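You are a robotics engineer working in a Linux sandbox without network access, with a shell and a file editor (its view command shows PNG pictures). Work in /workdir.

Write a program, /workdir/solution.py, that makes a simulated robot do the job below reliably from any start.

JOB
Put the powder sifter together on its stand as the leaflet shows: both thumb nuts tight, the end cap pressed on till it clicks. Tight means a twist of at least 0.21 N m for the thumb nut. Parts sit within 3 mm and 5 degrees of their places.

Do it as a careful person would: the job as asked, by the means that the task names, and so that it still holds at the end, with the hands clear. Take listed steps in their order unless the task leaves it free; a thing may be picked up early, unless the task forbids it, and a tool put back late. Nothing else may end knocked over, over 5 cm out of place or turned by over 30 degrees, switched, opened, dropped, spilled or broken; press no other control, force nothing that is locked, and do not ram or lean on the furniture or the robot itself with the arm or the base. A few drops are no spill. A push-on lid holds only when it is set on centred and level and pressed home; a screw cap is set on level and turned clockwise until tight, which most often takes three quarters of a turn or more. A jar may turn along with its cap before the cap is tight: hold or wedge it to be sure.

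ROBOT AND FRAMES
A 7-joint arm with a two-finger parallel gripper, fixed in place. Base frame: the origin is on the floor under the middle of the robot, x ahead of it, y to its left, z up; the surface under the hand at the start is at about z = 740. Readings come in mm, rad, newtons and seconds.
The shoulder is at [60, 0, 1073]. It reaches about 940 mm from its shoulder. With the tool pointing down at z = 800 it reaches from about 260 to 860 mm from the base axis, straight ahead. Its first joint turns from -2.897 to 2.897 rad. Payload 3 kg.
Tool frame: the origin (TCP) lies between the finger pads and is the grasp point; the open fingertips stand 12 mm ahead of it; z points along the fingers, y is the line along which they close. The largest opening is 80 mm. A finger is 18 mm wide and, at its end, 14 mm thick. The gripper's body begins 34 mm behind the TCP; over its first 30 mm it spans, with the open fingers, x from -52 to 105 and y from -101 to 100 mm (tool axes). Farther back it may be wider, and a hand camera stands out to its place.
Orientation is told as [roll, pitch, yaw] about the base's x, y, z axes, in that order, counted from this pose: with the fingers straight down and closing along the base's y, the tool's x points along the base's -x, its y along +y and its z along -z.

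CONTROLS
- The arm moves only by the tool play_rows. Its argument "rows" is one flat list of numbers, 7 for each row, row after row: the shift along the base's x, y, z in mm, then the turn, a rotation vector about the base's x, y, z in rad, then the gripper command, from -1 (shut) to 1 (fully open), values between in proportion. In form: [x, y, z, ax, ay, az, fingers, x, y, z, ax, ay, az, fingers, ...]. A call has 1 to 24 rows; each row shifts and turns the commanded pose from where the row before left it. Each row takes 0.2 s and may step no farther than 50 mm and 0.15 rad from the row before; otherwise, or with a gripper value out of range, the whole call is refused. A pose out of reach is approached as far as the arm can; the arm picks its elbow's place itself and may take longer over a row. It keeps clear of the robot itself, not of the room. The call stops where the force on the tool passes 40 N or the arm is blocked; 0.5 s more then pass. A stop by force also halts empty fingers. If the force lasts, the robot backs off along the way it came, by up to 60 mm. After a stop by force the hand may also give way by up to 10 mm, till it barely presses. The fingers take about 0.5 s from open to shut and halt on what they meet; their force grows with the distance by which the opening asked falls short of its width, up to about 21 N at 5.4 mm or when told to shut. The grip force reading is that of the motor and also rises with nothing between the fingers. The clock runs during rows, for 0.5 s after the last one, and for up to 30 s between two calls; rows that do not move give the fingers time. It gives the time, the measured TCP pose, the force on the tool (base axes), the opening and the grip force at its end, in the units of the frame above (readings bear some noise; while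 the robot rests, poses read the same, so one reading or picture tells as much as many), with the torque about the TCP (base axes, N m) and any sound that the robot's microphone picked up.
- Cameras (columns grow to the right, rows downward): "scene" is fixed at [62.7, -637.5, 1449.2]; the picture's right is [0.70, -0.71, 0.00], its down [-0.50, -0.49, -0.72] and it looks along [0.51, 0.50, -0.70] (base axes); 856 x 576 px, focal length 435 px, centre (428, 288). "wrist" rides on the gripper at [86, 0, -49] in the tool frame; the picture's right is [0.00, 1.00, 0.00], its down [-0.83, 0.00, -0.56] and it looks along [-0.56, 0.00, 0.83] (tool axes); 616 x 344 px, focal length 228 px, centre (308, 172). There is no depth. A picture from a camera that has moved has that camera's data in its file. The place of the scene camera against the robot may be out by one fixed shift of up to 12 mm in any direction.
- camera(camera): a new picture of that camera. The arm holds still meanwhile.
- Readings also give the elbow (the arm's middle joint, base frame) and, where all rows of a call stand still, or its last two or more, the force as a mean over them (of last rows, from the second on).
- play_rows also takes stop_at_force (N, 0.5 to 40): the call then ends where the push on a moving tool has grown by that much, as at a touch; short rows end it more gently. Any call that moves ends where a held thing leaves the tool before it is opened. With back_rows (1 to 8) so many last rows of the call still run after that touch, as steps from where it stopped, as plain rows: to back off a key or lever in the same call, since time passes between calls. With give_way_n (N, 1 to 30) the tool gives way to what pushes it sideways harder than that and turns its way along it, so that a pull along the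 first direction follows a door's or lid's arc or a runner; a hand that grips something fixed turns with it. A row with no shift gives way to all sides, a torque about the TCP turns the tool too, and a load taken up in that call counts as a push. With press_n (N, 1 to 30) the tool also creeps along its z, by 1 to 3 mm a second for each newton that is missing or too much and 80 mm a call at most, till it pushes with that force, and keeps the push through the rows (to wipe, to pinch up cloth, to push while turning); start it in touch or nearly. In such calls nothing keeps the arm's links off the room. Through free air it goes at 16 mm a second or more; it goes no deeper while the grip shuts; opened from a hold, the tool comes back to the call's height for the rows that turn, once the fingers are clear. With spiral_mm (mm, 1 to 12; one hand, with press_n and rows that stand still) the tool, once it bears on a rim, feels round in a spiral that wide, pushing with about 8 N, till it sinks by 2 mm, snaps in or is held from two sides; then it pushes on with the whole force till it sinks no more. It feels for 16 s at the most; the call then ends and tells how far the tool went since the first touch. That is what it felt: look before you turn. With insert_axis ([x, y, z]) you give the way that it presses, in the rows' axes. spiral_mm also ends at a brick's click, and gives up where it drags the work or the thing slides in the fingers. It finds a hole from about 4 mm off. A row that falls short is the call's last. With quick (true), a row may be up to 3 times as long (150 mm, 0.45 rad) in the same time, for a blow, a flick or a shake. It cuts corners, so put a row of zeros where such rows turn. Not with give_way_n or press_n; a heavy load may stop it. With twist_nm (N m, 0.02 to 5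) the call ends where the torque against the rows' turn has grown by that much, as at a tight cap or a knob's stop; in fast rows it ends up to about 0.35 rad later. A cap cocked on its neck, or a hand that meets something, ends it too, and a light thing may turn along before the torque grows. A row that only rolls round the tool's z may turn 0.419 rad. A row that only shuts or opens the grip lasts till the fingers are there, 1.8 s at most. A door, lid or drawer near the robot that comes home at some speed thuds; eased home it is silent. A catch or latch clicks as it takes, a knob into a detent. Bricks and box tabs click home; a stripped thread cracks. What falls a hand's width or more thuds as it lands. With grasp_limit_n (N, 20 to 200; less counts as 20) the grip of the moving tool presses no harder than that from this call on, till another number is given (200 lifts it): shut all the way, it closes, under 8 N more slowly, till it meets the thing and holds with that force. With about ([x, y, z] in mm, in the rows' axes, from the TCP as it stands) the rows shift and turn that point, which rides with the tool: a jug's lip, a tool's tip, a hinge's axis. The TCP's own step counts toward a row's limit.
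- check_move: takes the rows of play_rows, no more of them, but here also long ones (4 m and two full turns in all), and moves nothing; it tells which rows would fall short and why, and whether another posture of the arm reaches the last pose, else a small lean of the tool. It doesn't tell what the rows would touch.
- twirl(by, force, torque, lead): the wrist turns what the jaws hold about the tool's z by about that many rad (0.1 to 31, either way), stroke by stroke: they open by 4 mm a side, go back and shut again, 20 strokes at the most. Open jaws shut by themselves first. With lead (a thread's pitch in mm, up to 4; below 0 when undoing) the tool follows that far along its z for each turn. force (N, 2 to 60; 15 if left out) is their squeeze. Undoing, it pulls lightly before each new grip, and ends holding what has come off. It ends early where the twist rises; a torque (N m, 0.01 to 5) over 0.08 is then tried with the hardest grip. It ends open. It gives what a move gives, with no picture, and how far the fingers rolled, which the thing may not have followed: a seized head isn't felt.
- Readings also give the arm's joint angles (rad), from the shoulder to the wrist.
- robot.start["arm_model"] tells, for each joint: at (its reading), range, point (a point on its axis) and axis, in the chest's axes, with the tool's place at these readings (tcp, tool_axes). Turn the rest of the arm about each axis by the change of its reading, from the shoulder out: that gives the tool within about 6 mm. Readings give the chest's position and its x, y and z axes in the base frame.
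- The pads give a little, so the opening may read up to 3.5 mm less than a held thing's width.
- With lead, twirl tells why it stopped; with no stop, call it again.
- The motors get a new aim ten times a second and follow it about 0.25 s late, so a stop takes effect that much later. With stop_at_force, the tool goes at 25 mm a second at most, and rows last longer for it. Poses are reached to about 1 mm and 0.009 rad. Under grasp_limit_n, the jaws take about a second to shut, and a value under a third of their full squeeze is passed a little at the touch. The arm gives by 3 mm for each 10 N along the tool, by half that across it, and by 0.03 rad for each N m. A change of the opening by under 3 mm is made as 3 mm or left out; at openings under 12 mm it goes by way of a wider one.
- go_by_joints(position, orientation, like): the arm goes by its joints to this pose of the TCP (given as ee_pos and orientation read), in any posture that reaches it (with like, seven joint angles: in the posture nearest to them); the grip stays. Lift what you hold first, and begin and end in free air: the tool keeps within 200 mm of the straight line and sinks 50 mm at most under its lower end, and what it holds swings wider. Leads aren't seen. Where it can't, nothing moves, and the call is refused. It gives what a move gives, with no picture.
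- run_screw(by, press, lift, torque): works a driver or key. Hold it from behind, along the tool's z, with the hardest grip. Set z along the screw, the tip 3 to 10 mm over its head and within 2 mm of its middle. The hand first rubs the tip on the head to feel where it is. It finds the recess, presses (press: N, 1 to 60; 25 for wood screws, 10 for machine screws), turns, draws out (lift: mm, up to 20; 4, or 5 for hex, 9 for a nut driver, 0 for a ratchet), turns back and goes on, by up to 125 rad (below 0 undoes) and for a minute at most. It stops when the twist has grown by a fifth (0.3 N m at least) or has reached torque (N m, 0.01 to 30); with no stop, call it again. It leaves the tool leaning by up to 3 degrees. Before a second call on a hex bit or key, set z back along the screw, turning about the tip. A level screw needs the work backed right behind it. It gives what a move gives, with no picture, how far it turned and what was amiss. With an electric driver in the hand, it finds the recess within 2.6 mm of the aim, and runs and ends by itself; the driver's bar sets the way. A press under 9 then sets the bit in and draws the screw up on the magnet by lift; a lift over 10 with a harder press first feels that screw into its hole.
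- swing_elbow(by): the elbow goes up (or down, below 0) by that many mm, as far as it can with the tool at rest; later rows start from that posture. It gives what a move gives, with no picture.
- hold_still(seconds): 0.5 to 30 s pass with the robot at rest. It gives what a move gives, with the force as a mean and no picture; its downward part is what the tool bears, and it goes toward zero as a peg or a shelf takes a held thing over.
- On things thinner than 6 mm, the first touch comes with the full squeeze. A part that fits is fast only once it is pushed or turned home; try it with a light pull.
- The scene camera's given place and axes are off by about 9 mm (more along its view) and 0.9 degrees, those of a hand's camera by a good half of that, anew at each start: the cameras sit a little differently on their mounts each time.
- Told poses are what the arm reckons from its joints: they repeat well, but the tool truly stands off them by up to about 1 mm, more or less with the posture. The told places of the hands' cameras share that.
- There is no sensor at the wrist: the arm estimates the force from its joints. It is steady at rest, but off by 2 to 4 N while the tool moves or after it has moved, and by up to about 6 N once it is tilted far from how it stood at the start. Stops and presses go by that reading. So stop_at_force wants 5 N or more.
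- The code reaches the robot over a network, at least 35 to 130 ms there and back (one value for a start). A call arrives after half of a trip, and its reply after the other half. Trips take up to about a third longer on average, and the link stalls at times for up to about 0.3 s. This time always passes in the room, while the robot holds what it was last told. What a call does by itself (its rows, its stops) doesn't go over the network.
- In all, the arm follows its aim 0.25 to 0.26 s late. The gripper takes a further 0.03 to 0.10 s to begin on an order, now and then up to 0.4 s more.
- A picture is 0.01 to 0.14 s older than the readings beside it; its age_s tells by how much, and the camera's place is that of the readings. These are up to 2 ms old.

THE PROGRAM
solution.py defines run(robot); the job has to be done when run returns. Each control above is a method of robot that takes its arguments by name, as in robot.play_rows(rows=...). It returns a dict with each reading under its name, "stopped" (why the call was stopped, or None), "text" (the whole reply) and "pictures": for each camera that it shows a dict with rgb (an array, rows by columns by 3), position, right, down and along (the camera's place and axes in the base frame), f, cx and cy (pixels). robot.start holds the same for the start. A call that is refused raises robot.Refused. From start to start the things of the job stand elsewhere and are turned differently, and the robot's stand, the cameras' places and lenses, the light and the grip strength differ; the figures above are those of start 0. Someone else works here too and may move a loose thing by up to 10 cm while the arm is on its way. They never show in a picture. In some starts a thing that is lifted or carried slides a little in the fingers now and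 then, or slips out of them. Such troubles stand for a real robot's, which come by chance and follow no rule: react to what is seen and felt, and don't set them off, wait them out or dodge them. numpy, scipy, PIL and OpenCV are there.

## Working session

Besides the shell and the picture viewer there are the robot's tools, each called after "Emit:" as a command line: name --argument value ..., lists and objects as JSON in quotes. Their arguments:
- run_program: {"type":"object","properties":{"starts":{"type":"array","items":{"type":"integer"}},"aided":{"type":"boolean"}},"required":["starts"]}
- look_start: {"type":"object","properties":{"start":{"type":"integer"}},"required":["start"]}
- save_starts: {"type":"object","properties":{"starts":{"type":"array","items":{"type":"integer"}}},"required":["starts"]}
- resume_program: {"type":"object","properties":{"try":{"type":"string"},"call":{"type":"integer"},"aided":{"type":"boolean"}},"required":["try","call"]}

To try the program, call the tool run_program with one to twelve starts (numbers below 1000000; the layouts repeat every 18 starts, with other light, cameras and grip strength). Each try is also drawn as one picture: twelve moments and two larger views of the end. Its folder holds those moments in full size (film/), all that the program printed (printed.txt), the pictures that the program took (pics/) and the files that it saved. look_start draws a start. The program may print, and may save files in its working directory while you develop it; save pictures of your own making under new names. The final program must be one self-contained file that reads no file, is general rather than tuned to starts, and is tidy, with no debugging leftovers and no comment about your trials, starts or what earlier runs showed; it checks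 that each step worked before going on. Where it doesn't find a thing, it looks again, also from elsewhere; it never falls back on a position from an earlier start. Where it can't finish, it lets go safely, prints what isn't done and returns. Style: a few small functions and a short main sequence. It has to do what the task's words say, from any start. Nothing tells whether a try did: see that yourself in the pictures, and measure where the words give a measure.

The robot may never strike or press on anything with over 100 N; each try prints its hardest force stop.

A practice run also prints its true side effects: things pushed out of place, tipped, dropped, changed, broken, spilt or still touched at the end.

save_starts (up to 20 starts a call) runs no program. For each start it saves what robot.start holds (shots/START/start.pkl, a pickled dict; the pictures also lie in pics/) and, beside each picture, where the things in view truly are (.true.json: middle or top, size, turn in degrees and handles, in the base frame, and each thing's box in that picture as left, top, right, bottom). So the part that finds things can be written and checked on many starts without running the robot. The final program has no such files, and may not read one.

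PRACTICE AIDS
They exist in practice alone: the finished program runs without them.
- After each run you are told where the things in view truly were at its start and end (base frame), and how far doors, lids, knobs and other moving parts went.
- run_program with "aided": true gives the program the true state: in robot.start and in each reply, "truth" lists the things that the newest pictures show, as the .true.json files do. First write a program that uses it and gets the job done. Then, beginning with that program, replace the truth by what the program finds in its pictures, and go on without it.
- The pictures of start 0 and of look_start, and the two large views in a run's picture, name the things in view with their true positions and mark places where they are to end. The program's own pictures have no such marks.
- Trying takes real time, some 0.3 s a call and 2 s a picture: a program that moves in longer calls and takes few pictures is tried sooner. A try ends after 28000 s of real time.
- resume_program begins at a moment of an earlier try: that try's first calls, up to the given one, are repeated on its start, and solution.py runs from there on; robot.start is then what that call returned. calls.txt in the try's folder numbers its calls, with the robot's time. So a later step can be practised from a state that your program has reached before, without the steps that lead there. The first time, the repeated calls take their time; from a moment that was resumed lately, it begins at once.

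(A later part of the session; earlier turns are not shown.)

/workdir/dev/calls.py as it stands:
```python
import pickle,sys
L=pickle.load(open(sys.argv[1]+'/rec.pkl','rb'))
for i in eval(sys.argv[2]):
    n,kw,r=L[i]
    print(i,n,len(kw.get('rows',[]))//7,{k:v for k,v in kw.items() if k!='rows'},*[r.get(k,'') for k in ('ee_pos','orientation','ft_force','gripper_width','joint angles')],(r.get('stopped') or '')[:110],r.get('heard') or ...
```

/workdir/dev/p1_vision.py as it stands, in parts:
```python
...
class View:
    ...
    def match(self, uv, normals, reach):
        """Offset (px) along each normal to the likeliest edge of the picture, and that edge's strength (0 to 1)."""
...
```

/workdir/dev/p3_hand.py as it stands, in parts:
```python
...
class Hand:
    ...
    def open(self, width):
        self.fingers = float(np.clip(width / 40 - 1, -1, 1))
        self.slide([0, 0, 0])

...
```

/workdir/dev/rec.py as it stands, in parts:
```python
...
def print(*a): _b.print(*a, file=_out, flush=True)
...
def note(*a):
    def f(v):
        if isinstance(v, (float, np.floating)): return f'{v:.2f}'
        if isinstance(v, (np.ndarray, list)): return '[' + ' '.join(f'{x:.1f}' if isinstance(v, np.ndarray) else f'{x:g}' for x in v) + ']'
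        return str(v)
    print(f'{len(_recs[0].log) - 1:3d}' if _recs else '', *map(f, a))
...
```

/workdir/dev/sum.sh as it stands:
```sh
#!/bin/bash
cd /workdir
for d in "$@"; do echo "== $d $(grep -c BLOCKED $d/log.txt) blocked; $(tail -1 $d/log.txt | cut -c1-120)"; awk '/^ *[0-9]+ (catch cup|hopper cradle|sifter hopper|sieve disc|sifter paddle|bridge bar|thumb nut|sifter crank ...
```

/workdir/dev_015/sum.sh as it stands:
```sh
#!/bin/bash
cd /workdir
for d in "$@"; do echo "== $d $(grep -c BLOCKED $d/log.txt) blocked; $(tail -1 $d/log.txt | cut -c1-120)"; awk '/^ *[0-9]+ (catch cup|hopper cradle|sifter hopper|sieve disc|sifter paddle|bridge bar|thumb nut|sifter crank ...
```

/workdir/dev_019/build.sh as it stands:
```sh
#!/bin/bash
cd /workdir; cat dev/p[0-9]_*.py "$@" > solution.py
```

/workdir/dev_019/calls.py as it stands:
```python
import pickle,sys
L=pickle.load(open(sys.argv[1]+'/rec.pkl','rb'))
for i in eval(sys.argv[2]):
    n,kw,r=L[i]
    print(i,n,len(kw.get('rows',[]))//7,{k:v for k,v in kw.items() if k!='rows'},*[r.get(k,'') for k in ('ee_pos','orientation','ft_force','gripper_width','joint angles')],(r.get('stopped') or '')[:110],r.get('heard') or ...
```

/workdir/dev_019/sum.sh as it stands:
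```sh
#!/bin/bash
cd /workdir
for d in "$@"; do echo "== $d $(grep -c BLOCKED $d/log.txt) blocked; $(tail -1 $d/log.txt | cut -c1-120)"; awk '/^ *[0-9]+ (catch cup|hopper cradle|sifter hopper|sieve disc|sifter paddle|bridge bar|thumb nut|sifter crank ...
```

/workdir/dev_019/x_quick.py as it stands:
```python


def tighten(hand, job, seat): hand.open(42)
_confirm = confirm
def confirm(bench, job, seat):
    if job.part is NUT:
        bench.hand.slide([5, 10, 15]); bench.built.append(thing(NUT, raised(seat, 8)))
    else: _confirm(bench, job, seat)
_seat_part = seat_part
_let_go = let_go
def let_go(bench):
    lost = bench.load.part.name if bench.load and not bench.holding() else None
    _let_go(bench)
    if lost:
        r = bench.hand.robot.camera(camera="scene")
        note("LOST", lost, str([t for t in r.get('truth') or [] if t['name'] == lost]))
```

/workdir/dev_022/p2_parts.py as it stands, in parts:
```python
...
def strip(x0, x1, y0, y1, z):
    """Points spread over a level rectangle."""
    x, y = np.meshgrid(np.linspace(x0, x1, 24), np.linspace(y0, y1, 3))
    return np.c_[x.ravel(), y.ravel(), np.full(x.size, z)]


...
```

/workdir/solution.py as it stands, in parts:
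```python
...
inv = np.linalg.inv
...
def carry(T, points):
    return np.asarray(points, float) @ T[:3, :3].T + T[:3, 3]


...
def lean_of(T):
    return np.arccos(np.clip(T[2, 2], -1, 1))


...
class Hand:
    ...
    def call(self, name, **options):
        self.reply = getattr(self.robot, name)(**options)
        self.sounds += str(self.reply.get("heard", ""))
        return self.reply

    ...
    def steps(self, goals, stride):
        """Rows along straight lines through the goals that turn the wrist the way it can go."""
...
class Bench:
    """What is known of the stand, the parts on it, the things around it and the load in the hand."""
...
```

Emit:
run_program --starts '[118,112,123,113,109,103]'

```text
start 118: the program ran to its end; ended at 888 s after 355 calls; force stops 0; side effects: none; picture: runs/023_start118/film.png
truly, at the start (base frame, mm): catch cup middle [41.0, 575.0, 770.0], turned -126.0 degrees; hopper cradle middle [248.0, 759.0, 746.0], turned 163.0 degrees; sifter hopper middle [69.0, 848.0, 776.0], turned 22.0 degrees; sieve disc middle [317.0, 369.0, 759.0], turned -50.0 degrees; sifter paddle middle [488.0, 285.0, 788.0], turned -46.0 degrees; bridge bar middle [495.0, 433.0, 746.0], turned -47.0 degrees; sifter crank middle [402.0, 596.0, 759.0], turned -90.0 degrees; thumb nut middle [111.0, 602.0, 748.0], turned 51.0 degrees; thumb nut middle [153.0, 533.0, 748.0], turned -118.0 degrees; end cap middle [387.0, 451.0, 748.0], turned -163.0 degrees
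truly, at the end (base frame, mm): catch cup middle [255.0, 566.0, 782.0], turned -142.0 degrees; hopper cradle middle [255.0, 566.0, 851.0], turned -45.0 degrees; sifter hopper middle [255.0, 566.0, 864.0], turned -8.0 degrees; sieve disc middle [255.0, 566.0, 880.0], turned -50.0 degrees; sifter paddle middle [255.0, 566.0, 902.0], turned -45.0 degrees; bridge bar middle [254.0, 566.0, 911.0], turned -45.0 degrees; sifter crank middle [270.0, 550.0, 937.0], turned -45.0 degrees; thumb nut middle [198.0, 622.0, 925.0], turned 146.0 degrees; thumb nut middle [311.0, 509.0, 925.0], turned -37.0 degrees; end cap middle [255.0, 566.0, 938.0], turned 152.0 degrees; leaflet middle [442.0, 888.0, 873.0], turned -45.0 degrees

start 112: the program ran to its end; ended at 964 s after 363 calls; force stops 0; side effects: none; picture: runs/023_start112/film.png
truly, at the start (base frame, mm): catch cup middle [18.0, 748.0, 770.0], turned 135.0 degrees; hopper cradle middle [379.0, 699.0, 746.0], turned 123.0 degrees; sifter hopper middle [206.0, 691.0, 776.0], turned -132.0 degrees; sieve disc middle [328.0, 387.0, 759.0], turned 71.0 degrees; sifter paddle middle [499.0, 208.0, 788.0], turned -61.0 degrees; bridge bar middle [560.0, 503.0, 746.0], turned 37.0 degrees; sifter crank middle [430.0, 330.0, 759.0], turned -158.0 degrees; thumb nut middle [177.0, 567.0, 748.0], turned 151.0 degrees; thumb nut middle [222.0, 595.0, 748.0], turned -128.0 degrees; end cap middle [467.0, 544.0, 748.0], turned 16.0 degrees
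truly, at the end (base frame, mm): catch cup middle [361.0, 530.0, 782.0], turned -180.0 degrees; hopper cradle middle [362.0, 530.0, 851.0], turned 135.0 degrees; sifter hopper middle [361.0, 530.0, 864.0], turned -118.0 degrees; sieve disc middle [360.0, 531.0, 880.0], turned 85.0 degrees; bridge bar middle [360.0, 531.0, 911.0], turned 135.0 degrees; sifter crank middle [375.0, 516.0, 937.0], turned -45.0 degrees; thumb nut middle [304.0, 587.0, 925.0], turned -153.0 degrees; thumb nut middle [417.0, 474.0, 925.0], turned -37.0 degrees; end cap middle [360.0, 531.0, 939.0], turned -89.0 degrees; leaflet middle [637.0, 764.0, 873.0], turned -50.0 degrees

start 123: the program ran to its end; ended at 810 s after 304 calls; force stops 0; side effects: none; picture: runs/023_start123/film.png
truly, at the start (base frame, mm): catch cup middle [204.0, 357.0, 770.0], turned -150.0 degrees; hopper cradle middle [187.0, 602.0, 746.0], turned 41.0 degrees; sifter hopper middle [357.0, 597.0, 776.0], turned 33.0 degrees; sieve disc middle [577.0, 305.0, 759.0], turned 42.0 degrees; sifter paddle middle [669.0, 238.0, 788.0], turned -33.0 degrees; bridge bar middle [641.0, 419.0, 746.0], turned -47.0 degrees; sifter crank middle [406.0, 470.0, 759.0], turned -108.0 degrees; thumb nut middle [219.0, 509.0, 748.0], turned 134.0 degrees; thumb nut middle [514.0, 412.0, 748.0], turned 41.0 degrees; end cap middle [425.0, 135.0, 748.0], turned -27.0 degrees
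truly, at the end (base frame, mm): catch cup middle [361.0, 389.0, 782.0], turned -135.0 degrees; hopper cradle middle [361.0, 389.0, 851.0], turned 135.0 degrees; sifter hopper middle [361.0, 390.0, 864.0], turned 62.0 degrees; sieve disc middle [361.0, 391.0, 880.0], turned 131.0 degrees; sifter paddle middle [361.0, 390.0, 902.0], turned -44.0 degrees; bridge bar middle [361.0, 390.0, 911.0], turned -45.0 degrees; sifter crank middle [376.0, 375.0, 937.0], turned -45.0 degrees; thumb nut middle [304.0, 446.0, 925.0], turned 131.0 degrees; thumb nut middle [417.0, 333.0, 925.0], turned 13.0 degrees; end cap middle [361.0, 391.0, 939.0], turned 17.0 degrees

start 113: the program ran to its end; ended at 808 s after 308 calls; force stops 0; side effects: none; picture: runs/023_start113/film.png
truly, at the start (base frame, mm): catch cup middle [216.0, 406.0, 770.0], turned 173.0 degrees; hopper cradle middle [351.0, 693.0, 746.0], turned -45.0 degrees; sifter hopper middle [121.0, 678.0, 776.0], turned 131.0 degrees; sieve disc middle [364.0, 268.0, 759.0], turned 9.0 degrees; sifter paddle middle [537.0, 267.0, 788.0], turned -43.0 degrees; bridge bar middle [498.0, 562.0, 746.0], turned -81.0 degrees; sifter crank middle [566.0, 391.0, 759.0], turned -55.0 degrees; thumb nut middle [72.0, 753.0, 748.0], turned 131.0 degrees; thumb nut middle [383.0, 372.0, 748.0], turned 53.0 degrees; end cap middle [337.0, 597.0, 748.0], turned -93.0 degrees
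truly, at the end (base frame, mm): hopper cradle middle [290.0, 531.0, 851.0], turned -45.0 degrees; sifter hopper middle [290.0, 530.0, 864.0], turned 131.0 degrees; sieve disc middle [290.0, 530.0, 880.0], turned 23.0 degrees; bridge bar middle [289.0, 531.0, 911.0], turned -45.0 degrees; sifter crank middle [305.0, 515.0, 937.0], turned -44.0 degrees; thumb nut middle [233.0, 587.0, 925.0], turned 118.0 degrees; thumb nut middle [346.0, 474.0, 925.0], turned 91.0 degrees; end cap middle [289.0, 530.0, 938.0], turned -27.0 degrees

start 109: the program ran to its end; ended at 992 s after 307 calls; force stops 0; side effects: none; picture: runs/023_start109/film.png
truly, at the start (base frame, mm): catch cup middle [421.0, 673.0, 770.0], turned -94.0 degrees; hopper cradle middle [255.0, 817.0, 746.0], turned -38.0 degrees; sifter hopper middle [89.0, 770.0, 776.0], turned 24.0 degrees; sieve disc middle [504.0, 587.0, 759.0], turned -55.0 degrees; sifter paddle middle [672.0, 343.0, 788.0], turned -74.0 degrees; bridge bar middle [600.0, 495.0, 746.0], turned -124.0 degrees; sifter crank middle [460.0, 332.0, 759.0], turned -121.0 degrees; thumb nut middle [136.0, 523.0, 748.0], turned 13.0 degrees; thumb nut middle [268.0, 391.0, 748.0], turned -84.0 degrees; end cap middle [644.0, 407.0, 748.0], turned -45.0 degrees
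truly, at the end (base frame, mm): catch cup middle [868.0, 629.0, 768.0], turned -147.0 degrees; hopper cradle middle [255.0, 817.0, 746.0], turned -38.0 degrees; sifter hopper middle [89.0, 770.0, 776.0], turned 24.0 degrees; sieve disc middle [504.0, 587.0, 759.0], turned -55.0 degrees; sifter paddle middle [672.0, 343.0, 788.0], turned -74.0 degrees; bridge bar middle [600.0, 495.0, 746.0], turned -124.0 degrees; sifter crank middle [460.0, 332.0, 759.0], turned -121.0 degrees; thumb nut middle [136.0, 523.0, 748.0], turned 13.0 degrees; thumb nut middle [268.0, 391.0, 748.0], turned -84.0 degrees; end cap middle [644.0, 407.0, 748.0], turned -45.0 degrees

start 103: the program ran to its end; ended at 710 s after 255 calls; force stops 0; side effects: none; picture: runs/023_start103/film.png
truly, at the start (base frame, mm): catch cup middle [620.0, 132.0, 770.0], turned 88.0 degrees; hopper cradle middle [627.0, 460.0, 746.0], turned 122.0 degrees; sifter hopper middle [391.0, 346.0, 776.0], turned 92.0 degrees; sieve disc middle [394.0, 28.0, 759.0], turned -86.0 degrees; sifter paddle middle [538.0, -24.0, 788.0], turned -87.0 degrees; bridge bar middle [780.0, -46.0, 746.0], turned 13.0 degrees; sifter crank middle [717.0, 195.0, 759.0], turned -119.0 degrees; thumb nut middle [368.0, 458.0, 748.0], turned -52.0 degrees; thumb nut middle [394.0, 128.0, 748.0], turned -136.0 degrees; end cap middle [430.0, 202.0, 748.0], turned 18.0 degrees
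truly, at the end (base frame, mm): catch cup middle [531.0, 220.0, 782.0], turned 178.0 degrees; hopper cradle middle [531.0, 220.0, 851.0], turned 90.0 degrees; sifter hopper middle [531.0, 220.0, 864.0], turned 91.0 degrees; sieve disc middle [530.0, 220.0, 880.0], turned -56.0 degrees; sifter paddle middle [531.0, 220.0, 902.0], turned -90.0 degrees; bridge bar middle [530.0, 219.0, 911.0], turned 90.0 degrees; sifter crank middle [530.0, 198.0, 937.0], turned -90.0 degrees; thumb nut middle [530.0, 300.0, 925.0], turned -75.0 degrees; thumb nut middle [530.0, 140.0, 925.0], turned -119.0 degrees; end cap middle [531.0, 220.0, 939.0], turned 93.0 degrees; peg block middle [538.0, -24.0, 754.0], turned -87.0 degrees; leaflet middle [885.0, 273.0, 873.0], turned -87.0 degrees
```

```bash
cd /workdir; dev/sum.sh runs/023_*; sed 's/  */ /g' runs/023_start109/log.txt | cut -c1-200 | head -70
```

```text
== runs/023_start103 0 blocked; The sifter is put together.
hopper 69 held [-0.2 1.3 -0.0 -0.0] [0.4 -0.1 -0.7 0.0] 0.39 0.93 SUNK
== runs/023_start109 0 blocked; Stopped: the catch cup is not to be seen. Not done: catch cup, hopper cradle, sifter hopper, sieve disc, sifter paddle, 
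cup 46 TROUBLE the arm was stopped on its way (stopped in row 8: the held thing left the tool; the commanded pose is now the measured one)
cup 100 TROUBLE the catch cup is not to be seen
cup 145 TROUBLE the catch cup is not to be seen
cup 210 TROUBLE the catch cup is not to be seen
cup 249 TROUBLE the catch cup is not to be seen
cup 305 TROUBLE the catch cup is not to be seen
== runs/023_start112 1 blocked; The sifter is put together.
cradle 59 TROUBLE the hopper cradle is not where it was seen
cradle 90 MAKE ROOM hopper cradle 263.00
cradle 122 held [0.5 -0.0 -0.0 -2.8] [-0.3 -0.2 -0.1 -2.5] 0.12 0.77 SLID
bar 204 held [0.2 -0.1 -0.0 -1.3] [0.1 -4.5 0.0 0.2] 0.24 0.84 SLID
nut 274 BLOCKED [-0.0 -0.7 14.2] 0.21
crank 324 held [-0.8 -0.2 0.0 1.5] [-0.1 2.2 -0.1 -0.4] 0.56 0.94 SLID
== runs/023_start113 1 blocked; The sifter is put together.
cup 33 MAKE ROOM end cap 328.03
hopper 101 held [0.0 1.1 -0.0 -2.2] [-0.2 -0.5 -0.0 0.0] 0.29 0.89 SUNK
bar 161 held [-0.1 0.2 -0.0 -1.0] [-0.0 -4.0 0.0 0.0] 0.29 0.86 SUNK
cap 279 held [-1.8 -0.1 0.0 -0.0] [0.1 -2.0 0.0 -0.0] 0.45 0.84 SLID
cap 286 BLOCKED [0.0 0.3 5.4] 0.11
== runs/023_start118 0 blocked; The sifter is put together.
cup 29 MAKE ROOM hopper cradle 530.48
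cup 38 held [-2.3 -0.5 -0.0 -0.9] [0.0 -0.2 0.9 3.0] 0.15 0.87 SLID
cradle 84 held [-0.6 -0.2 -0.0 -2.1] [0.1 -0.1 -0.2 -2.9] 0.16 0.87 SLID
hopper 105 held [0.7 1.1 -0.0 -0.5] [0.1 0.0 0.2 -0.0] 0.54 0.91 SLID
crank 287 EMPTY 0.00 [402.7 574.9 804.6] stopped in row 4: the held thing left the tool; the commanded pose is now the measured one
crank 287 TROUBLE the sifter crank is not in the fingers
== runs/023_start123 0 blocked; The sifter is put together.
cup 30 MAKE ROOM sifter crank 782.04
 2 unwound [0.358 -0.321 -0.016 2.332 -0.003 1.126 0.005] None
 12 mount [3.2 -7.3 -6.6] [-2.1 -1.0 -0.7] [359.5 529.6 739.9] -45.36 0.79
 15 elbow -38.57 -38.53 [1.124 0.878 0.604 0.878 -0.253 1.693 0.799] 0.16 None
 18 elbow -41.06 -40.70 [0.52 0.305 0.592 1.742 -0.075 1.405 0.361] 0.12 None
 23 elbow -57.93 -40.85 [0.188 0.52 0.426 1.491 -0.492 1.037 -2.005] 0.11 None
 26 elbow -67.01 -47.45 [0.661 0.621 0.471 1.367 -0.482 0.998 -2.44] 0.15 None
 36 survey 9 bar[599. 495.]0.96 crank[468. 350.]0.93 disc[503. 586.]0.88 cradle[254. 815.]0.86 cap[643. 407.]0.79 cup[420. 674.]0.78 nut[134. 524.]0.71 paddle[670. 340.]0.61 hopper[ 88. 771.]0.60 nut[
 36 catch cup
 36 grip 42.50 [0.0 0.0 50.0] gaps [45.9 59.9 53.5 68.7 36.1 12.3] twist 0.49 lean 0.00 stretch 680.15
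 40 approach [-0.0 -1.4 -0.1] [420.2 672.2 739.8] 0.62
 45 held [-0.1 0.9 -0.0 -0.0] [-0.0 -0.1 -0.0 0.0] 0.62 0.62 
 45 seating 38.53 [31.9 48.6 33.5 10.5 14.2 47.4] 1.82
 46 TROUBLE the arm was stopped on its way (stopped in row 8: the held thing left the tool; the commanded pose is now the measured one)
 58 elbow -37.24 -37.14 [0.73 0.604 0.372 1.368 -0.403 0.983 -2.477] 0.12 None
 68 survey 9 bar[599. 495.]0.94 crank[468. 350.]0.89 cradle[255. 816.]0.85 disc[503. 586.]0.80 cap[642. 407.]0.79 nut[134. 524.]0.70 paddle[670. 340.]0.63 hopper[ 89. 770.]0.62 nut[265. 391.]0.50 cup[
 68 strays catch cup [487. 554.]0.16 [235. 314.]0.16 [-89. 787.]0.14 [357. 528.]0.09
 71 elbow -38.06 -37.96 [0.717 0.749 0.262 1.566 -0.236 0.86 -2.782] 0.13 None
 76 inspected catch cup [493.5 561.5 779.0] 100.88 0.24
 79 elbow -41.14 -41.32 [0.679 0.817 0.297 1.447 -0.274 0.916 -2.765] 0.14 None
 84 elbow 37.27 37.89 [1.206 0.602 -0.311 1.59 0.209 0.983 1.22] -0.12 None
 85 inspected catch cup [511.7 552.0 767.9] 90.76 0.36
 92 inspected catch cup [197.5 307.1 767.6] 90.21 0.35
 95 elbow -53.95 -33.58 [1.532 1.154 0.45 0.867 -0.438 1.199 -2.765] 0.15 None
100 inspected catch cup [-128.4 798.9 778.8] 101.48 0.09
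100 TROUBLE the catch cup is not to be seen
121 survey 9 bar[599. 495.]0.98 crank[468. 351.]0.92 cradle[254. 816.]0.83 disc[503. 586.]0.83 cap[643. 407.]0.79 nut[135. 524.]0.69 hopper[ 89. 771.]0.63 paddle[671. 341.]0.63 nut[265. 390.]0.43 cup[
121 strays catch cup [241. 312.]0.19 [-95. 785.]0.13 [491. 554.]0.10 [485. 556.]0.10
126 elbow 50.05 22.12 [1.089 0.485 -0.194 1.765 0.117 0.899 -0.904] -0.07 None
129 elbow 51.74 18.90 [1.127 0.496 -0.173 1.686 0.099 0.972 1.278] -0.06 None
130 inspected catch cup [488.8 563.7 768.6] 91.60 0.32
137 inspected catch cup [234.8 279.4 767.6] 90.10 0.37
140 elbow -56.74 -24.17 [1.602 1.126 0.311 0.876 -0.297 1.18 -2.805] 0.10 None
145 inspected catch cup [-84.7 805.3 779.4] 102.59 0.08
145 TROUBLE the catch cup is not to be seen
153 elbow 46.27 46.32 [1.201 0.293 -0.695 1.777 0.115 1.412 -0.309] -0.13 None
156 elbow 36.40 36.35 [0.822 0.515 -0.37 1.497 -0.045 0.977 -2.239] -0.13 None
168 elbow -38.96 -38.98 [1.272 -0.211 -0.63 2.3 0.093 1.19 0.843] 0.12 None
169 survey 9 bar[599. 495.]0.98 crank[468. 351.]0.91 cradle[254. 817.]0.85 disc[504. 588.]0.85 cap[643. 407.]0.81 nut[135. 525.]0.71 paddle[670. 340.]0.62 hopper[ 88. 770.]0.61 nut[264. 390.]0.41 cup[
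169 strays catch cup [489. 556.]0.30 [-91. 785.]0.14 [241. 312.]0.14 [800. 83.]0.13
174 elbow 56.47 30.72 [1.157 0.497 -0.271 1.756 0.161 0.911 -0.927] -0.10 None
177 elbow 65.94 48.22 [1.344 0.527 -0.428 1.688 0.255 0.984 1.18] -0.15 None
178 inspected catch cup [478.5 573.3 768.1] 91.92 0.31
185 elbow 44.99 12.86 [1.037 0.593 -0.108 1.576 0.073 0.976 1.295] -0.04 None
186 inspected catch cup [493.7 552.6 767.5] 90.98 0.35
189 elbow -50.37 -22.74 [1.609 1.117 0.281 0.887 -0.276 1.171 -2.81] 0.09 None
194 inspected catch cup [-90.4 760.2 778.5] 101.54 0.11
201 inspected catch cup [241.1 275.1 767.8] 90.08 0.33
206 elbow 67.07 31.92 [0.344 0.634 -0.394 1.134 0.232 1.414 -0.929] -0.10 None
209 elbow 47.73 35.73 [0.422 0.705 -0.469 1.035 0.3 1.461 1.206] -0.13 None
210 inspected catch cup [844.1 40.7 783.8] 106.62 0.29
210 TROUBLE the catch cup is not to be seen
232 survey 9 bar[599. 495.]0.97 crank[468. 351.]0.91 cradle[254. 816.]0.84 disc[503. 586.]0.80 cap[643. 407.]0.79 nut[134. 524.]0.68 paddle[668. 344.]0.64 hopper[ 88. 770.]0.62 nut[265. 392.]0.47 cup[
232 strays catch cup [-91. 785.]0.14 [493. 556.]0.10 [485. 556.]0.10 [246. 308.]0.10
239 elbow 50.88 19.35 [1.131 0.492 -0.175 1.691 0.096 0.965 1.274] -0.06 None
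240 inspected catch cup [507.8 559.7 779.3] 103.70 0.28
243 elbow -48.76 -13.98 [1.665 1.091 0.171 0.918 -0.164 1.143 -2.847] 0.06 None
248 elbow 35.43 23.93 [1.937 1.105 -0.281 0.913 0.272 1.155 1.23] -0.10 None
249 inspected catch cup [-127.6 797.3 778.7] 101.57 0.09
249 TROUBLE the catch cup is not to be seen
257 elbow 38.24 38.07 [1.121 0.276 -0.6 1.78 0.08 1.405 -0.284] -0.11 None
271 elbow -38.64 -38.66 [1.278 -0.206 -0.637 2.292 0.101 1.203 0.838] 0.12 None
272 survey 9 bar[599. 495.]0.99 crank[468. 351.]0.90 disc[504. 588.]0.86 cradle[254. 816.]0.84 cap[643. 407.]0.78 nut[134. 525.]0.72 hopper[ 88. 770.]0.64 paddle[671. 342.]0.62 nut[265. 392.]0.52 cup[
272 strays catch cup [489. 556.]0.26 [237. 316.]0.19 [-89. 787.]0.14 [785. 60.]0.11
277 elbow 54.23 30.15 [1.155 0.494 -0.265 1.758 0.152 0.913 -0.922] -0.10 None
280 elbow 61.43 44.16 [1.321 0.515 -0.394 1.696 0.229 0.976 1.197] -0.14 None
281 inspected catch cup [508.5 562.0 779.1] 102.77 0.23
284 elbow -35.78 -35.50 [0.705 0.827 0.262 1.419 -0.244 0.929 -2.779] 0.12 None
289 elbow 43.83 4.36 [0.974 0.59 -0.031 1.58 0.019 0.974 1.326] -0.01 None
290 inspected catch cup [508.3 551.5 768.4] 90.16 0.38
297 inspected catch cup [203.6 315.4 767.5] 90.27 0.34
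```

View /workdir/runs/023_start109/film.png

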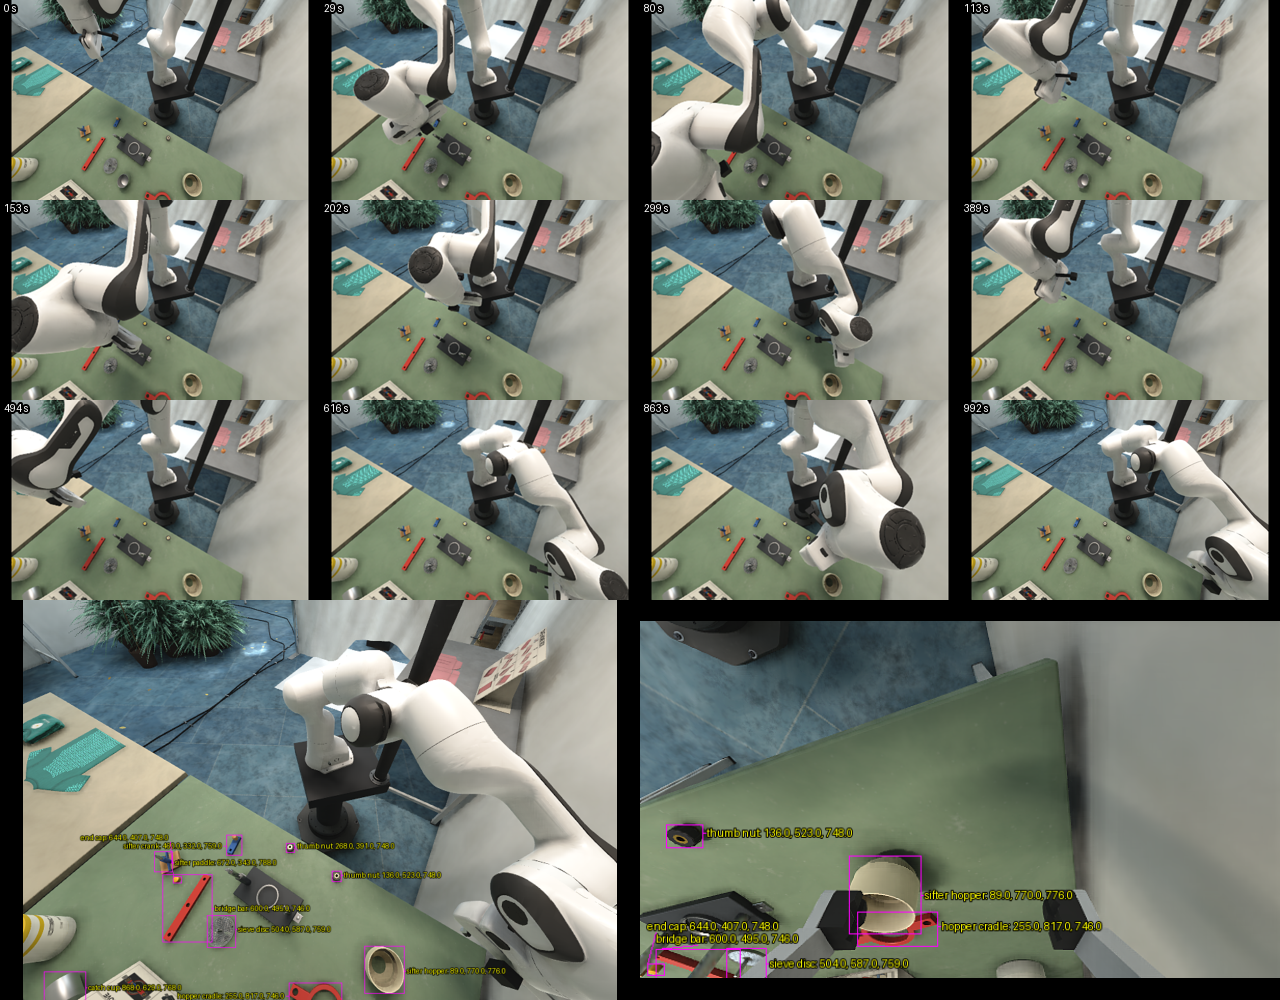

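```bash
cd /workdir; cat > /tmp/slips.py <<'EOF'
import pickle,glob,re,numpy as np
for d in sorted(glob.glob('runs/01[345]_*')+glob.glob('runs/02[023]_*')):
    try: L=pickle.load(open(d+'/rec.pkl','rb'))
    except Exception as e: continue
    lines=open(d+'/log.txt').read().split('\n')
    def part(i):
        p=''
        for l in lines:
            m=re.match(r' *(\d+) (MAKE ROOM )?(catch cup|hopper cradle|sifter hopper|sieve disc|sifter paddle|bridge bar|thumb nut|sifter crank|end cap)( [\d.inf]+)?$',l)
            if m and int(m[1])<=i: p=m[3]
        return p
    for i,(n,kw,r) in enumerate(L):
        if 'left the tool' in str(r.get('stopped')):
            print(d,i,part(i),np.round(r['ee_pos']),r['stopped'][:18],r.get('heard'),'|',[l for l in lines if l.strip()][-1][:60])
    del L
EOF
python /tmp/slips.py; python dev/calls.py runs/023_start109 "[41,42,43,44,45,46,47]" | cut -c1-250; sed 's/  */ /g' runs/023_start112/log.txt | cut -c1-200 | sed -n 8,42p
```

```text
runs/013_start54 55 hopper cradle [ 810. -156.  790.] stopped in row 4:  None | 339 DONE
runs/014_start55 202 bridge bar [604. 505. 814.] stopped in row 17: thud | The sifter is put together.
runs/014_start59 40 end cap [415. 399. 979.] stopped in row 12: thud | 716     true-est (hand) [-10.0 1.0 -0.8] tilt 0 est 0.24
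runs/015_start66 77 sifter hopper [ 200.  584. 1026.] stopped in row 12: thud | TypeError: unsupported format string passed to dict.__format
runs/015_start67 211 sifter crank [708. 177. 937.] stopped in row 4:  None | TypeError: unsupported format string passed to dict.__format
runs/015_start70 141 bridge bar [757. 319. 982.] stopped in row 6:  thud | TypeError: unsupported format string passed to dict.__format
runs/015_start72 57 hopper cradle [ 800. -163.  973.] stopped in row 6:  None | TypeError: unsupported format string passed to dict.__format
runs/022_start100 132 hopper cradle [234. 716. 980.] stopped in row 7:  thud | Stopped: the fingers met something over the end cap. Not don
runs/022_start100 161 hopper cradle [258. 731. 795.] stopped in row 4:  None | Stopped: the fingers met something over the end cap. Not don
runs/022_start100 301 sieve disc [317. 370. 908.] stopped in row 3:  None | Stopped: the fingers met something over the end cap. Not don
runs/022_start100 371 bridge bar [494. 432. 788.] stopped in row 4:  None | Stopped: the fingers met something over the end cap. Not don
runs/022_start95 29 end cap [414. 400. 980.] stopped in row 11: thud, thud | Stopped: the end cap is not to be seen. Not done: end cap.
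runs/022_start95 101 hopper cradle [381. 722. 790.] stopped in row 4:  None | Stopped: the end cap is not to be seen. Not done: end cap.
runs/023_start109 46 catch cup [ 406.  639. 1013.] stopped in row 8:  thud | Stopped: the catch cup is not to be seen. Not done: catch cu
runs/023_start118 287 sifter crank [403. 575. 805.] stopped in row 4:  None | The sifter is put together.
41 play_rows 1 {} [420.4, 672.3, 821.6] [0.0, 0.003, 1.571] [-0.4, -0.5, 1.0] 74.0 [0.965, 1.009, 0.175, 1.159, -0.178, 0.991, -0.412]  
42 play_rows 8 {'stop_at_force': 10} [420.5, 672.3, 789.5] [0.0, 0.003, 1.571] [0.0, -0.8, 3.1] 74.0 [0.969, 1.07, 0.169, 1.134, -0.185, 0.956, -0.412]  
43 play_rows 3 {} [420.5, 672.3, 789.7] [0.0, 0.003, 1.571] [0.1, -0.7, 3.3] 54.0 [0.969, 1.07, 0.169, 1.134, -0.185, 0.955, -0.41]  
44 play_rows 4 {} [420.6, 672.1, 824.5] [0.0, 0.003, 1.571] [-0.1, -0.7, 0.6] 54.0 [0.963, 1.004, 0.178, 1.162, -0.182, 0.995, -0.412]  
45 camera 0 {'camera': 'wrist'}       
46 play_rows 20 {} [405.8, 639.1, 1012.6] [0.002, -0.005, 1.878] [-0.2, -1.5, 1.9] 0.0 [0.874, 0.635, 0.276, 1.325, -0.169, 1.203, -0.719] stopped in row 8: the held thing left the tool; the commanded pose is now the measured one thud
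47 play_rows 3 {} [405.8, 639.0, 1012.5] [0.002, -0.005, 1.878] [-0.3, -1.0, 1.9] 10.0 [0.874, 0.635, 0.276, 1.323, -0.169, 1.204, -0.719]  
 43 seating 46.43 [31.9 48.6 33.5 9.8 14.3 47.8] 1.83
 45 held [-0.4 0.0 0.2 0.0] [-0.2 -0.1 0.0 0.0] 0.80 0.80 
 45 drift [0.2 0.5 0.1] 0.08 0.73
 49 lowered [-0.1 -0.2 10.2] [-0.2 -0.5 -0.3] [-0.2 -2.0 -0.4] stopped in row 12: the force on the tool changed b
 50 held [-0.4 0.0 0.2 0.0] [-0.2 -0.1 0.0 0.0] 0.78 0.78 
 53 drift [0.2 0.4 -0.3] 0.15 0.60
 53 rests [0.6 0.1 -0.0] 0.00 0.76
 53 hopper cradle
 53 grip 307.40 [0.0 41.8 16.0] gaps [10.3 21.8 4.4 30.3 23.8 1.6] twist 0.98 lean 14.00 stretch 683.33
 57 approach [0.1 -0.5 0.4] [378.6 699.2 740.8] 0.27
 57 grip 300.98 [-0.0 41.8 16.0] gaps [10.7 21.9 4.6 29.8 23.6 1.6] twist 0.98 lean 14.00 stretch 682.98
 59 TROUBLE the hopper cradle is not where it was seen
 80 elbow -35.28 -34.75 [1.25 -0.194 -0.609 2.285 0.106 1.206 0.824] 0.11 None
 81 survey 9 bar[559. 503.]0.93 crank[449. 337.]0.90 disc[328. 388.]0.83 cap[467. 545.]0.82 cradle[443. 662.]0.79 nut[177. 568.]0.63 hopper[205. 692.]0.57 paddle[499. 209.]0.53 nut[222. 595.]0.35
 81 strays hopper cradle [445. 666.]0.49 [587. 542.]0.04 [500. 476.]0.04 [630. 567.]0.03
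 86 elbow 43.37 8.47 [1.04 0.707 -0.07 1.454 0.054 0.977 -0.892] -0.03 None
 89 elbow 40.06 14.40 [1.215 0.815 -0.127 1.265 0.105 1.063 1.333] -0.05 None
 90 inspected hopper cradle [443.7 662.1 740.3] 0.30 0.77
 90 MAKE ROOM hopper cradle 263.00
 90 grip 51.43 [23.6 34.5 14.0] gaps [10.3 24.3 18.4 35.1 38.0 10.5] twist 0.55 lean 0.00 stretch 707.32
 94 approach [-0.4 -0.2 -0.2] [443.3 661.9 740.1] 0.75
101 held [-0.2 -0.4 0.1 0.0] [-0.2 -0.0 -0.0 -0.0] 0.76 0.76 
101 seating 0.01 [9.1 23.1 49.0 49.0 114.9 99.0] 0.45
103 held [-0.2 -0.3 0.0 0.0] [-0.1 0.1 0.0 -0.0] 0.72 0.72 
108 lowered [0.4 0.4 20.1] [-0.4 0.0 -0.0] [-0.2 0.1 -0.6] stopped in row 16: the force on the tool changed b
109 held [-0.2 -0.4 0.1 0.0] [-0.2 0.1 -0.1 -0.0] 0.78 0.78 
111 grip 5.40 [0.0 -41.8 14.0] gaps [10.2 24.2 36.5 50.2 78.7 23.7] twist 0.96 lean 0.00 stretch 541.70
115 approach [0.4 0.4 0.3] [608.6 354.6 740.5] 0.89
120 held [0.1 0.2 -0.0 -0.6] [-0.0 -0.2 -0.2 -0.0] 0.65 0.78 SUNK
120 seating 6.25 [62.2 62.1 47.0 13.9 39.9 99.0] 1.29
122 held [0.5 -0.0 -0.0 -2.8] [-0.3 -0.2 -0.1 -2.5] 0.12 0.77 SLID
122 drift [0.2 0.5 -0.1] -0.13 0.73
128 lowered [0.3 -0.6 90.5] [0.5 -0.0 -1.3] [-1.1 -1.2 0.3] stopped in row 22: the force on the tool changed b
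129 held [-0.4 0.4 -0.0 1.4] [-0.8 -0.5 -0.1 0.0] 0.46 0.67 SUNK
132 drift [0.1 0.2 -0.0] -0.01 0.51
```

```bash
cd /workdir; cat dev/x_drop.py; grep -h DROP runs/016*/log.txt | sed 's/^ *[0-9]* DROP //; s/  */ /g' | sort | awk '{print}' | cut -c1-90
```

```text
def run(robot):
    bench = Bench(Hand(robot)); hand = bench.hand
    rng = np.random.default_rng(int(abs(robot.start['ee_pos'][0]) * 1000 + robot.start['pictures']['wrist']['rgb'].sum() % 1000))
    done = []
    for job in STEPS:
        try:
            seat = bench.stand @ job.seat
            item = next(t for t in bench.loose if t.part is job.part and not any(t is d for d in done))
            pick(bench, job, item, None)
            start = hand.pose
            goal = level(*seat[:2, 3], 1000, yaw_of(start) + rng.uniform(-.5, .5)) @ pose(turn=(rng.normal(0, .12), rng.normal(0, .12), 0))
            steps = hand.steps([within_reach(raised(start, 985 - start[2, 3])), goal], 40)
            k = rng.integers(1, max(len(steps) - 3, 3))
            rows = [float(v) for i, s in enumerate(steps[:k + 3]) for v in (*s, -1 if i < k else min(bench.load.width / 40 - 1 + .4, 1))]
            hand.call("play_rows", rows=rows[:24 * 7]); hand.fingers = 1.0
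            bench.load = None
            r = hand.call("hold_still", seconds=2)
            r = robot.camera(camera="scene")
            ts = [t for t in r['truth'] if t['name'] == job.part.name]
            others = [t for t in bench.loose if t.part is job.part]
            if others and ts: ts = [max(ts, key=lambda t: norm(np.array(t['centre'][:2]) - others[0].pose[:2, 3]))]
            if not ts:
                note("DROP", job.part.name, k, "unseen"); continue
            t = ts[0]
            note("DROP", job.part.name, k, len(steps), carry(inv(bench.stand), t['centre']), t['tilt'], t['foot_top_z'], 'flew', norm(np.array(t['centre'][:2]) - hand.pose[:2, 3]))
            new = thing(job.part, level(*t['centre'][:2], t['foot_top_z'][0], np.radians(t['yaw']))); bench.loose.append(new); done.append(new)
            c = np.array(t['centre'], float)
            if c[2] > 730 and (t['tilt'] > 3 or t['foot_top_z'][0] > 742):
                for sw, d, dip in ((0, 400, 72), (0, 220, 60), (1.3, 220, 60), (2.6, 220, 60)):
                    bench.travel(within_reach(looking_at(c, bearing(c) + sw, d, np.radians(dip)))); bench.look()
                note("PICS", job.part.name)
        except (Trouble, StopIteration) as e:
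            note("TROUBLE", e); let_go(bench)
bridge bar 1 11 [126.3 171.8 6.5] 0 [740 752] flew 24.76
bridge bar 11 15 [235.7 83.7 5.8] 180 [740 752] flew 210.51
bridge bar 3 11 [158.5 122.0 6.3] 0 [740 752] flew 33.17
bridge bar 3 14 [255.6 207.7 5.6] 0 [740 752] flew 36.39
bridge bar 5 16 [373.0 116.5 6.4] 0 [740 752] flew 96.98
bridge bar 5 16 [423.2 117.1 5.9] 180 [740 752] flew 122.34
bridge bar 6 12 [146.6 104.5 4.8] 0 [740 752] flew 72.64
bridge bar 6 14 [178.2 140.0 6.1] 0 [740 752] flew 47.32
bridge bar 7 12 [128.6 125.3 12.4] 90 [740 764] flew 104.70
bridge bar 7 15 [231.9 147.7 9.3] 4 [740 758] flew 86.40
bridge bar 8 12 [179.6 109.7 6.6] 0 [740 752] flew 173.24
bridge bar 9 13 [189.3 41.1 12.7] 174 [740 766] flew 158.45
catch cup 1 10 [-144.7 -32.3 28.1] 90 [731 804] flew 82.16
catch cup 1 11 [-252.2 25.7 27.9] 90 [731 804] flew 95.83
catch cup 10 16 [-278.8 -66.4 28.3] 90 [732 803] flew 171.00
catch cup 2 8 [92.9 113.8 29.8] 0 [740 800] flew 50.20
catch cup 3 10 [-165.7 -107.8 29.6] 0 [740 800] flew 64.61
catch cup 3 10 [-169.8 -162.6 29.7] 0 [740 800] flew 16.73
catch cup 3 8 [-101.4 230.1 26.8] 90 [734 801] flew 174.29
catch cup 3 9 [-124.0 -77.9 30.3] 0 [740 800] flew 34.97
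catch cup 4 8 [-6.8 -92.9 30.4] 0 [740 800] flew 61.43
catch cup 4 9 [36.6 -127.3 30.5] 0 [740 800] flew 60.42
catch cup 6 10 [-202.6 -386.2 -711.4] 90 [-3 58] flew 403.31
catch cup 6 13 [-302.0 -124.1 28.4] 90 [729 806] flew 180.72
end cap 1 11 [158.8 135.9 6.9] 180 [740 755] flew 50.21
end cap 1 14 [339.1 -6.5 9.4] 90 [738 760] flew 16.96
end cap 1 15 [384.9 -1.2 8.1] 0 [740 755] flew 3.21
end cap 2 10 [142.7 -130.4 8.3] 0 [740 755] flew 6.55
end cap 2 9 [120.0 -85.1 7.6] 0 [740 755] flew 1.06
end cap 3 10 [67.4 87.2 8.3] 0 [740 755] flew 24.82
end cap 4 8 [-13.0 80.6 8.5] 0 [740 755] flew 54.58
end cap 5 10 [-27.3 -149.6 7.8] 0 [740 755] flew 87.81
end cap 7 13 [181.2 71.2 6.8] 0 [740 755] flew 79.01
end cap 7 17 [585.5 -147.7 9.4] 90 [738 760] flew 347.18
hopper cradle 1 10 [-73.1 163.3 6.5] 0 [740 752] flew 38.88
hopper cradle 1 12 [-181.6 83.7 6.1] 0 [740 752] flew 42.47
hopper cradle 1 9 [-142.9 129.3 6.6] 0 [740 752] flew 42.04
hopper cradle 2 10 [-106.7 126.4 6.3] 0 [740 752] flew 45.21
hopper cradle 2 13 [-287.5 132.1 4.8] 0 [740 752] flew 47.68
hopper cradle 3 13 [-286.6 164.7 5.7] 0 [740 752] flew 67.50
hopper cradle 6 12 [-125.0 71.9 12.8] 8 [740 765] flew 39.56
hopper cradle 6 12 [-178.1 69.0 12.3] 8 [735 769] flew 81.82
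hopper cradle 7 12 [-198.3 74.7 6.4] 180 [740 752] flew 144.09
hopper cradle 8 12 [-61.6 123.5 6.4] 0 [740 752] flew 103.87
hopper cradle 8 14 [-156.6 88.0 11.6] 172 [735 769] flew 76.81
sieve disc 1 10 [102.3 148.8 18.9] 0 [740 778] flew 3.86
sieve disc 1 11 [169.3 -116.5 19.4] 0 [740 778] flew 3.33
sieve disc 2 10 [137.2 126.2 19.3] 0 [740 778] flew 2.02
sieve disc 2 11 [211.5 21.6 18.8] 0 [740 778] flew 0.73
sieve disc 2 9 [61.8 140.0 17.8] 0 [740 778] flew 1.48
sieve disc 3 10 [95.0 159.2 19.4] 0 [740 778] flew 37.37
sieve disc 4 9 [79.2 -129.2 19.3] 0 [740 778] flew 78.02
sieve disc 5 11 [189.6 -96.7 19.6] 0 [740 778] flew 110.33
sieve disc 5 12 [231.0 -128.0 19.5] 0 [740 778] flew 108.93
sieve disc 5 16 [401.7 153.0 19.1] 0 [740 778] flew 110.42
sieve disc 7 11 [84.0 -91.2 26.7] 13 [736 798] flew 86.88
sieve disc 7 12 [131.9 76.8 18.6] 0 [740 778] flew 82.63
sifter crank 1 10 [45.2 189.3 19.1] 0 [740 779] flew 5.85
sifter crank 1 9 [41.0 -139.9 19.4] 0 [740 779] flew 6.56
sifter crank 2 11 [-41.4 224.6 18.6] 0 [740 779] flew 42.69
sifter crank 2 13 [255.5 -118.1 19.4] 0 [740 779] flew 23.71
sifter crank 2 13 [286.8 101.9 19.5] 0 [740 779] flew 4.68
sifter crank 3 11 [-46.8 198.0 19.3] 0 [740 779] flew 40.55
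sifter crank 3 12 [284.0 -92.5 9.8] 97 [736 763] flew 82.13
sifter crank 5 10 [33.1 194.2 18.9] 0 [740 779] flew 128.54
sifter crank 5 11 [183.7 -90.7 19.3] 0 [740 779] flew 99.28
sifter crank 5 9 [82.0 126.6 19.6] 0 [740 779] flew 21.10
sifter crank 6 10 [14.6 203.0 18.7] 0 [740 779] flew 173.04
sifter crank 6 11 [123.8 33.9 17.8] 0 [740 779] flew 76.41
sifter hopper 1 13 [-369.0 -42.7 35.9] 0 [740 812] flew 39.91
sifter hopper 2 12 [-242.2 -128.5 36.1] 0 [740 812] flew 25.37
sifter hopper 3 13 [-317.8 -74.1 36.3] 0 [740 812] flew 66.47
sifter hopper 3 14 [-362.0 -22.6 34.8] 0 [740 812] flew 69.80
sifter hopper 4 10 [-119.9 -109.8 36.4] 0 [740 812] flew 53.35
sifter hopper 4 11 [-213.7 -65.7 35.8] 0 [740 812] flew 84.42
sifter hopper 4 11 [-221.6 -17.8 36.5] 0 [740 812] flew 88.13
sifter hopper 6 14 [-295.7 57.9 35.7] 0 [740 812] flew 120.15
sifter hopper 7 12 [-127.5 -39.9 41.6] 32 [726 838] flew 58.16
sifter hopper 7 12 [-453.0 53.4 36.3] 0 [740 812] flew 383.12
sifter hopper 8 13 [-331.0 168.7 40.6] 49 [713 847] flew 303.80
sifter hopper 9 13 [15.9 129.4 36.4] 180 [740 812] flew 133.41
sifter paddle 2 14 [350.2 87.2 46.8] 0 [752 824] flew 34.37
sifter paddle 3 13 [325.0 -72.3 47.6] 0 [752 824] flew 78.31
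sifter paddle 3 13 [326.6 -138.7 47.9] 0 [752 824] flew 79.95
sifter paddle 4 10 [142.4 -27.7 8.1] 89 [740 756] flew 36.55
sifter paddle 4 11 [252.1 -71.5 48.3] 0 [752 824] flew 111.49
sifter paddle 4 13 [326.0 -130.7 48.3] 0 [752 824] flew 117.62
sifter paddle 6 13 [241.7 -26.5 36.4] 0 [740 812] flew 89.55
sifter paddle 7 11 [147.6 29.9 8.4] 97 [727 769] flew 116.20
sifter paddle 7 12 [171.0 -5.6 35.7] 0 [740 812] flew 91.54
sifter paddle 8 13 [196.4 -61.1 7.8] 90 [734 762] flew 133.14
sifter paddle 9 14 [149.9 36.2 9.6] 100 [728 770] flew 88.76
sifter paddle 9 14 [220.4 -15.5 8.5] 89 [740 756] flew 149.05
thumb nut 1 10 [-153.7 -163.7 6.8] 0 [740 756] flew 0.85
thumb nut 1 10 [234.9 60.0 8.3] 0 [740 756] flew 1.70
thumb nut 1 11 [-132.1 -73.6 8.6] 0 [740 756] flew 2.36
thumb nut 1 11 [-40.5 115.3 7.7] 0 [740 756] flew 1.80
thumb nut 1 12 [-121.1 184.5 7.9] 0 [740 756] flew 1.97
thumb nut 1 9 [-155.6 -119.5 7.9] 0 [740 756] flew 0.22
thumb nut 2 13 [-358.7 60.3 8.4] 0 [740 756] flew 1.75
thumb nut 2 14 [208.8 -165.8 7.8] 0 [740 756] flew 2.35
thumb nut 2 8 [141.5 -16.2 8.6] 0 [740 756] flew 275.68
thumb nut 2 9 [-37.1 114.2 7.6] 0 [740 756] flew 3.16
thumb nut 3 10 [-309.2 -0.8 8.5] 0 [740 756] flew 469.44
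thumb nut 3 11 [92.3 -109.0 8.1] 0 [740 756] flew 33.47
thumb nut 3 9 [-46.1 -144.2 8.3] 0 [740 756] flew 34.87
thumb nut 4 10 [-25.4 162.3 8.1] 0 [740 756] flew 77.74
thumb nut 4 10 [33.0 -162.6 6.8] 0 [740 756] flew 66.89
thumb nut 4 12 [149.8 -115.7 8.4] 0 [740 756] flew 71.57
thumb nut 5 9 [156.2 -371.1 -686.3] 180 [46 62] flew 412.22
```

```bash
cd /workdir; cat > dev/x_slip.py <<'EOF'


# ---- dev harness: lets chosen parts fall during their carry
_cross = Bench.cross
_todo = []
def _dropping_cross(bench, goal):
    hand = bench.hand
    if not hasattr(bench, 'rng'):
        bench.rng = np.random.default_rng(int(hand.robot.start['pictures']['wrist']['rgb'].sum() % 100000))
        _todo[:] = [str(n) for n in bench.rng.choice(NAMES, COUNT, replace=False)]
    if bench.load is None or bench.load.part.name.split()[-1] not in _todo or lean_of(bench.load.home) > 0.05:
        return _cross(bench, goal)
    _todo.remove(bench.load.part.name.split()[-1])
    def play(steps, **o):
        k = min(int(bench.rng.integers(4, 14)), len(steps) - 2)
        rows = [float(v) for i, s in enumerate(steps[:k + 2]) for v in (*s, -1 if i < k else min(bench.load.width / 40 - 1 + .3, 1))]
        hand.call("play_rows", rows=rows); hand.open(0)
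        hand.call("hold_still", seconds=1.5)
        r = hand.robot.camera(camera="scene")
        note("DROP", bench.load.part.name, k, len(steps), *[f"{carry(inv(bench.stand), t['centre']).round()} tilt {t['tilt']}" for t in r.get('truth') or [] if t['name'] == bench.load.part.name])
        bench.load.width = 99
        return "dropped"
    hand.play = play
    try: _cross(bench, goal)
    finally: del hand.play
Bench.cross = _dropping_cross
EOF
echo "NAMES='cup cradle hopper disc paddle bar nut crank cap'.split(); COUNT=3" > /tmp/cfg.py; sed -i 's/^    lost = .*$/    lost = None/' dev/x_quick.py; dev/build.sh dev/x_quick.py /tmp/cfg.py dev/x_slip.py dev/rec.py; python -m py_compile solution.py; sed -i 's/ROOM|EMPTY/ROOM|DROP|EMPTY/' dev/sum.sh
```

```text
(no output)
```

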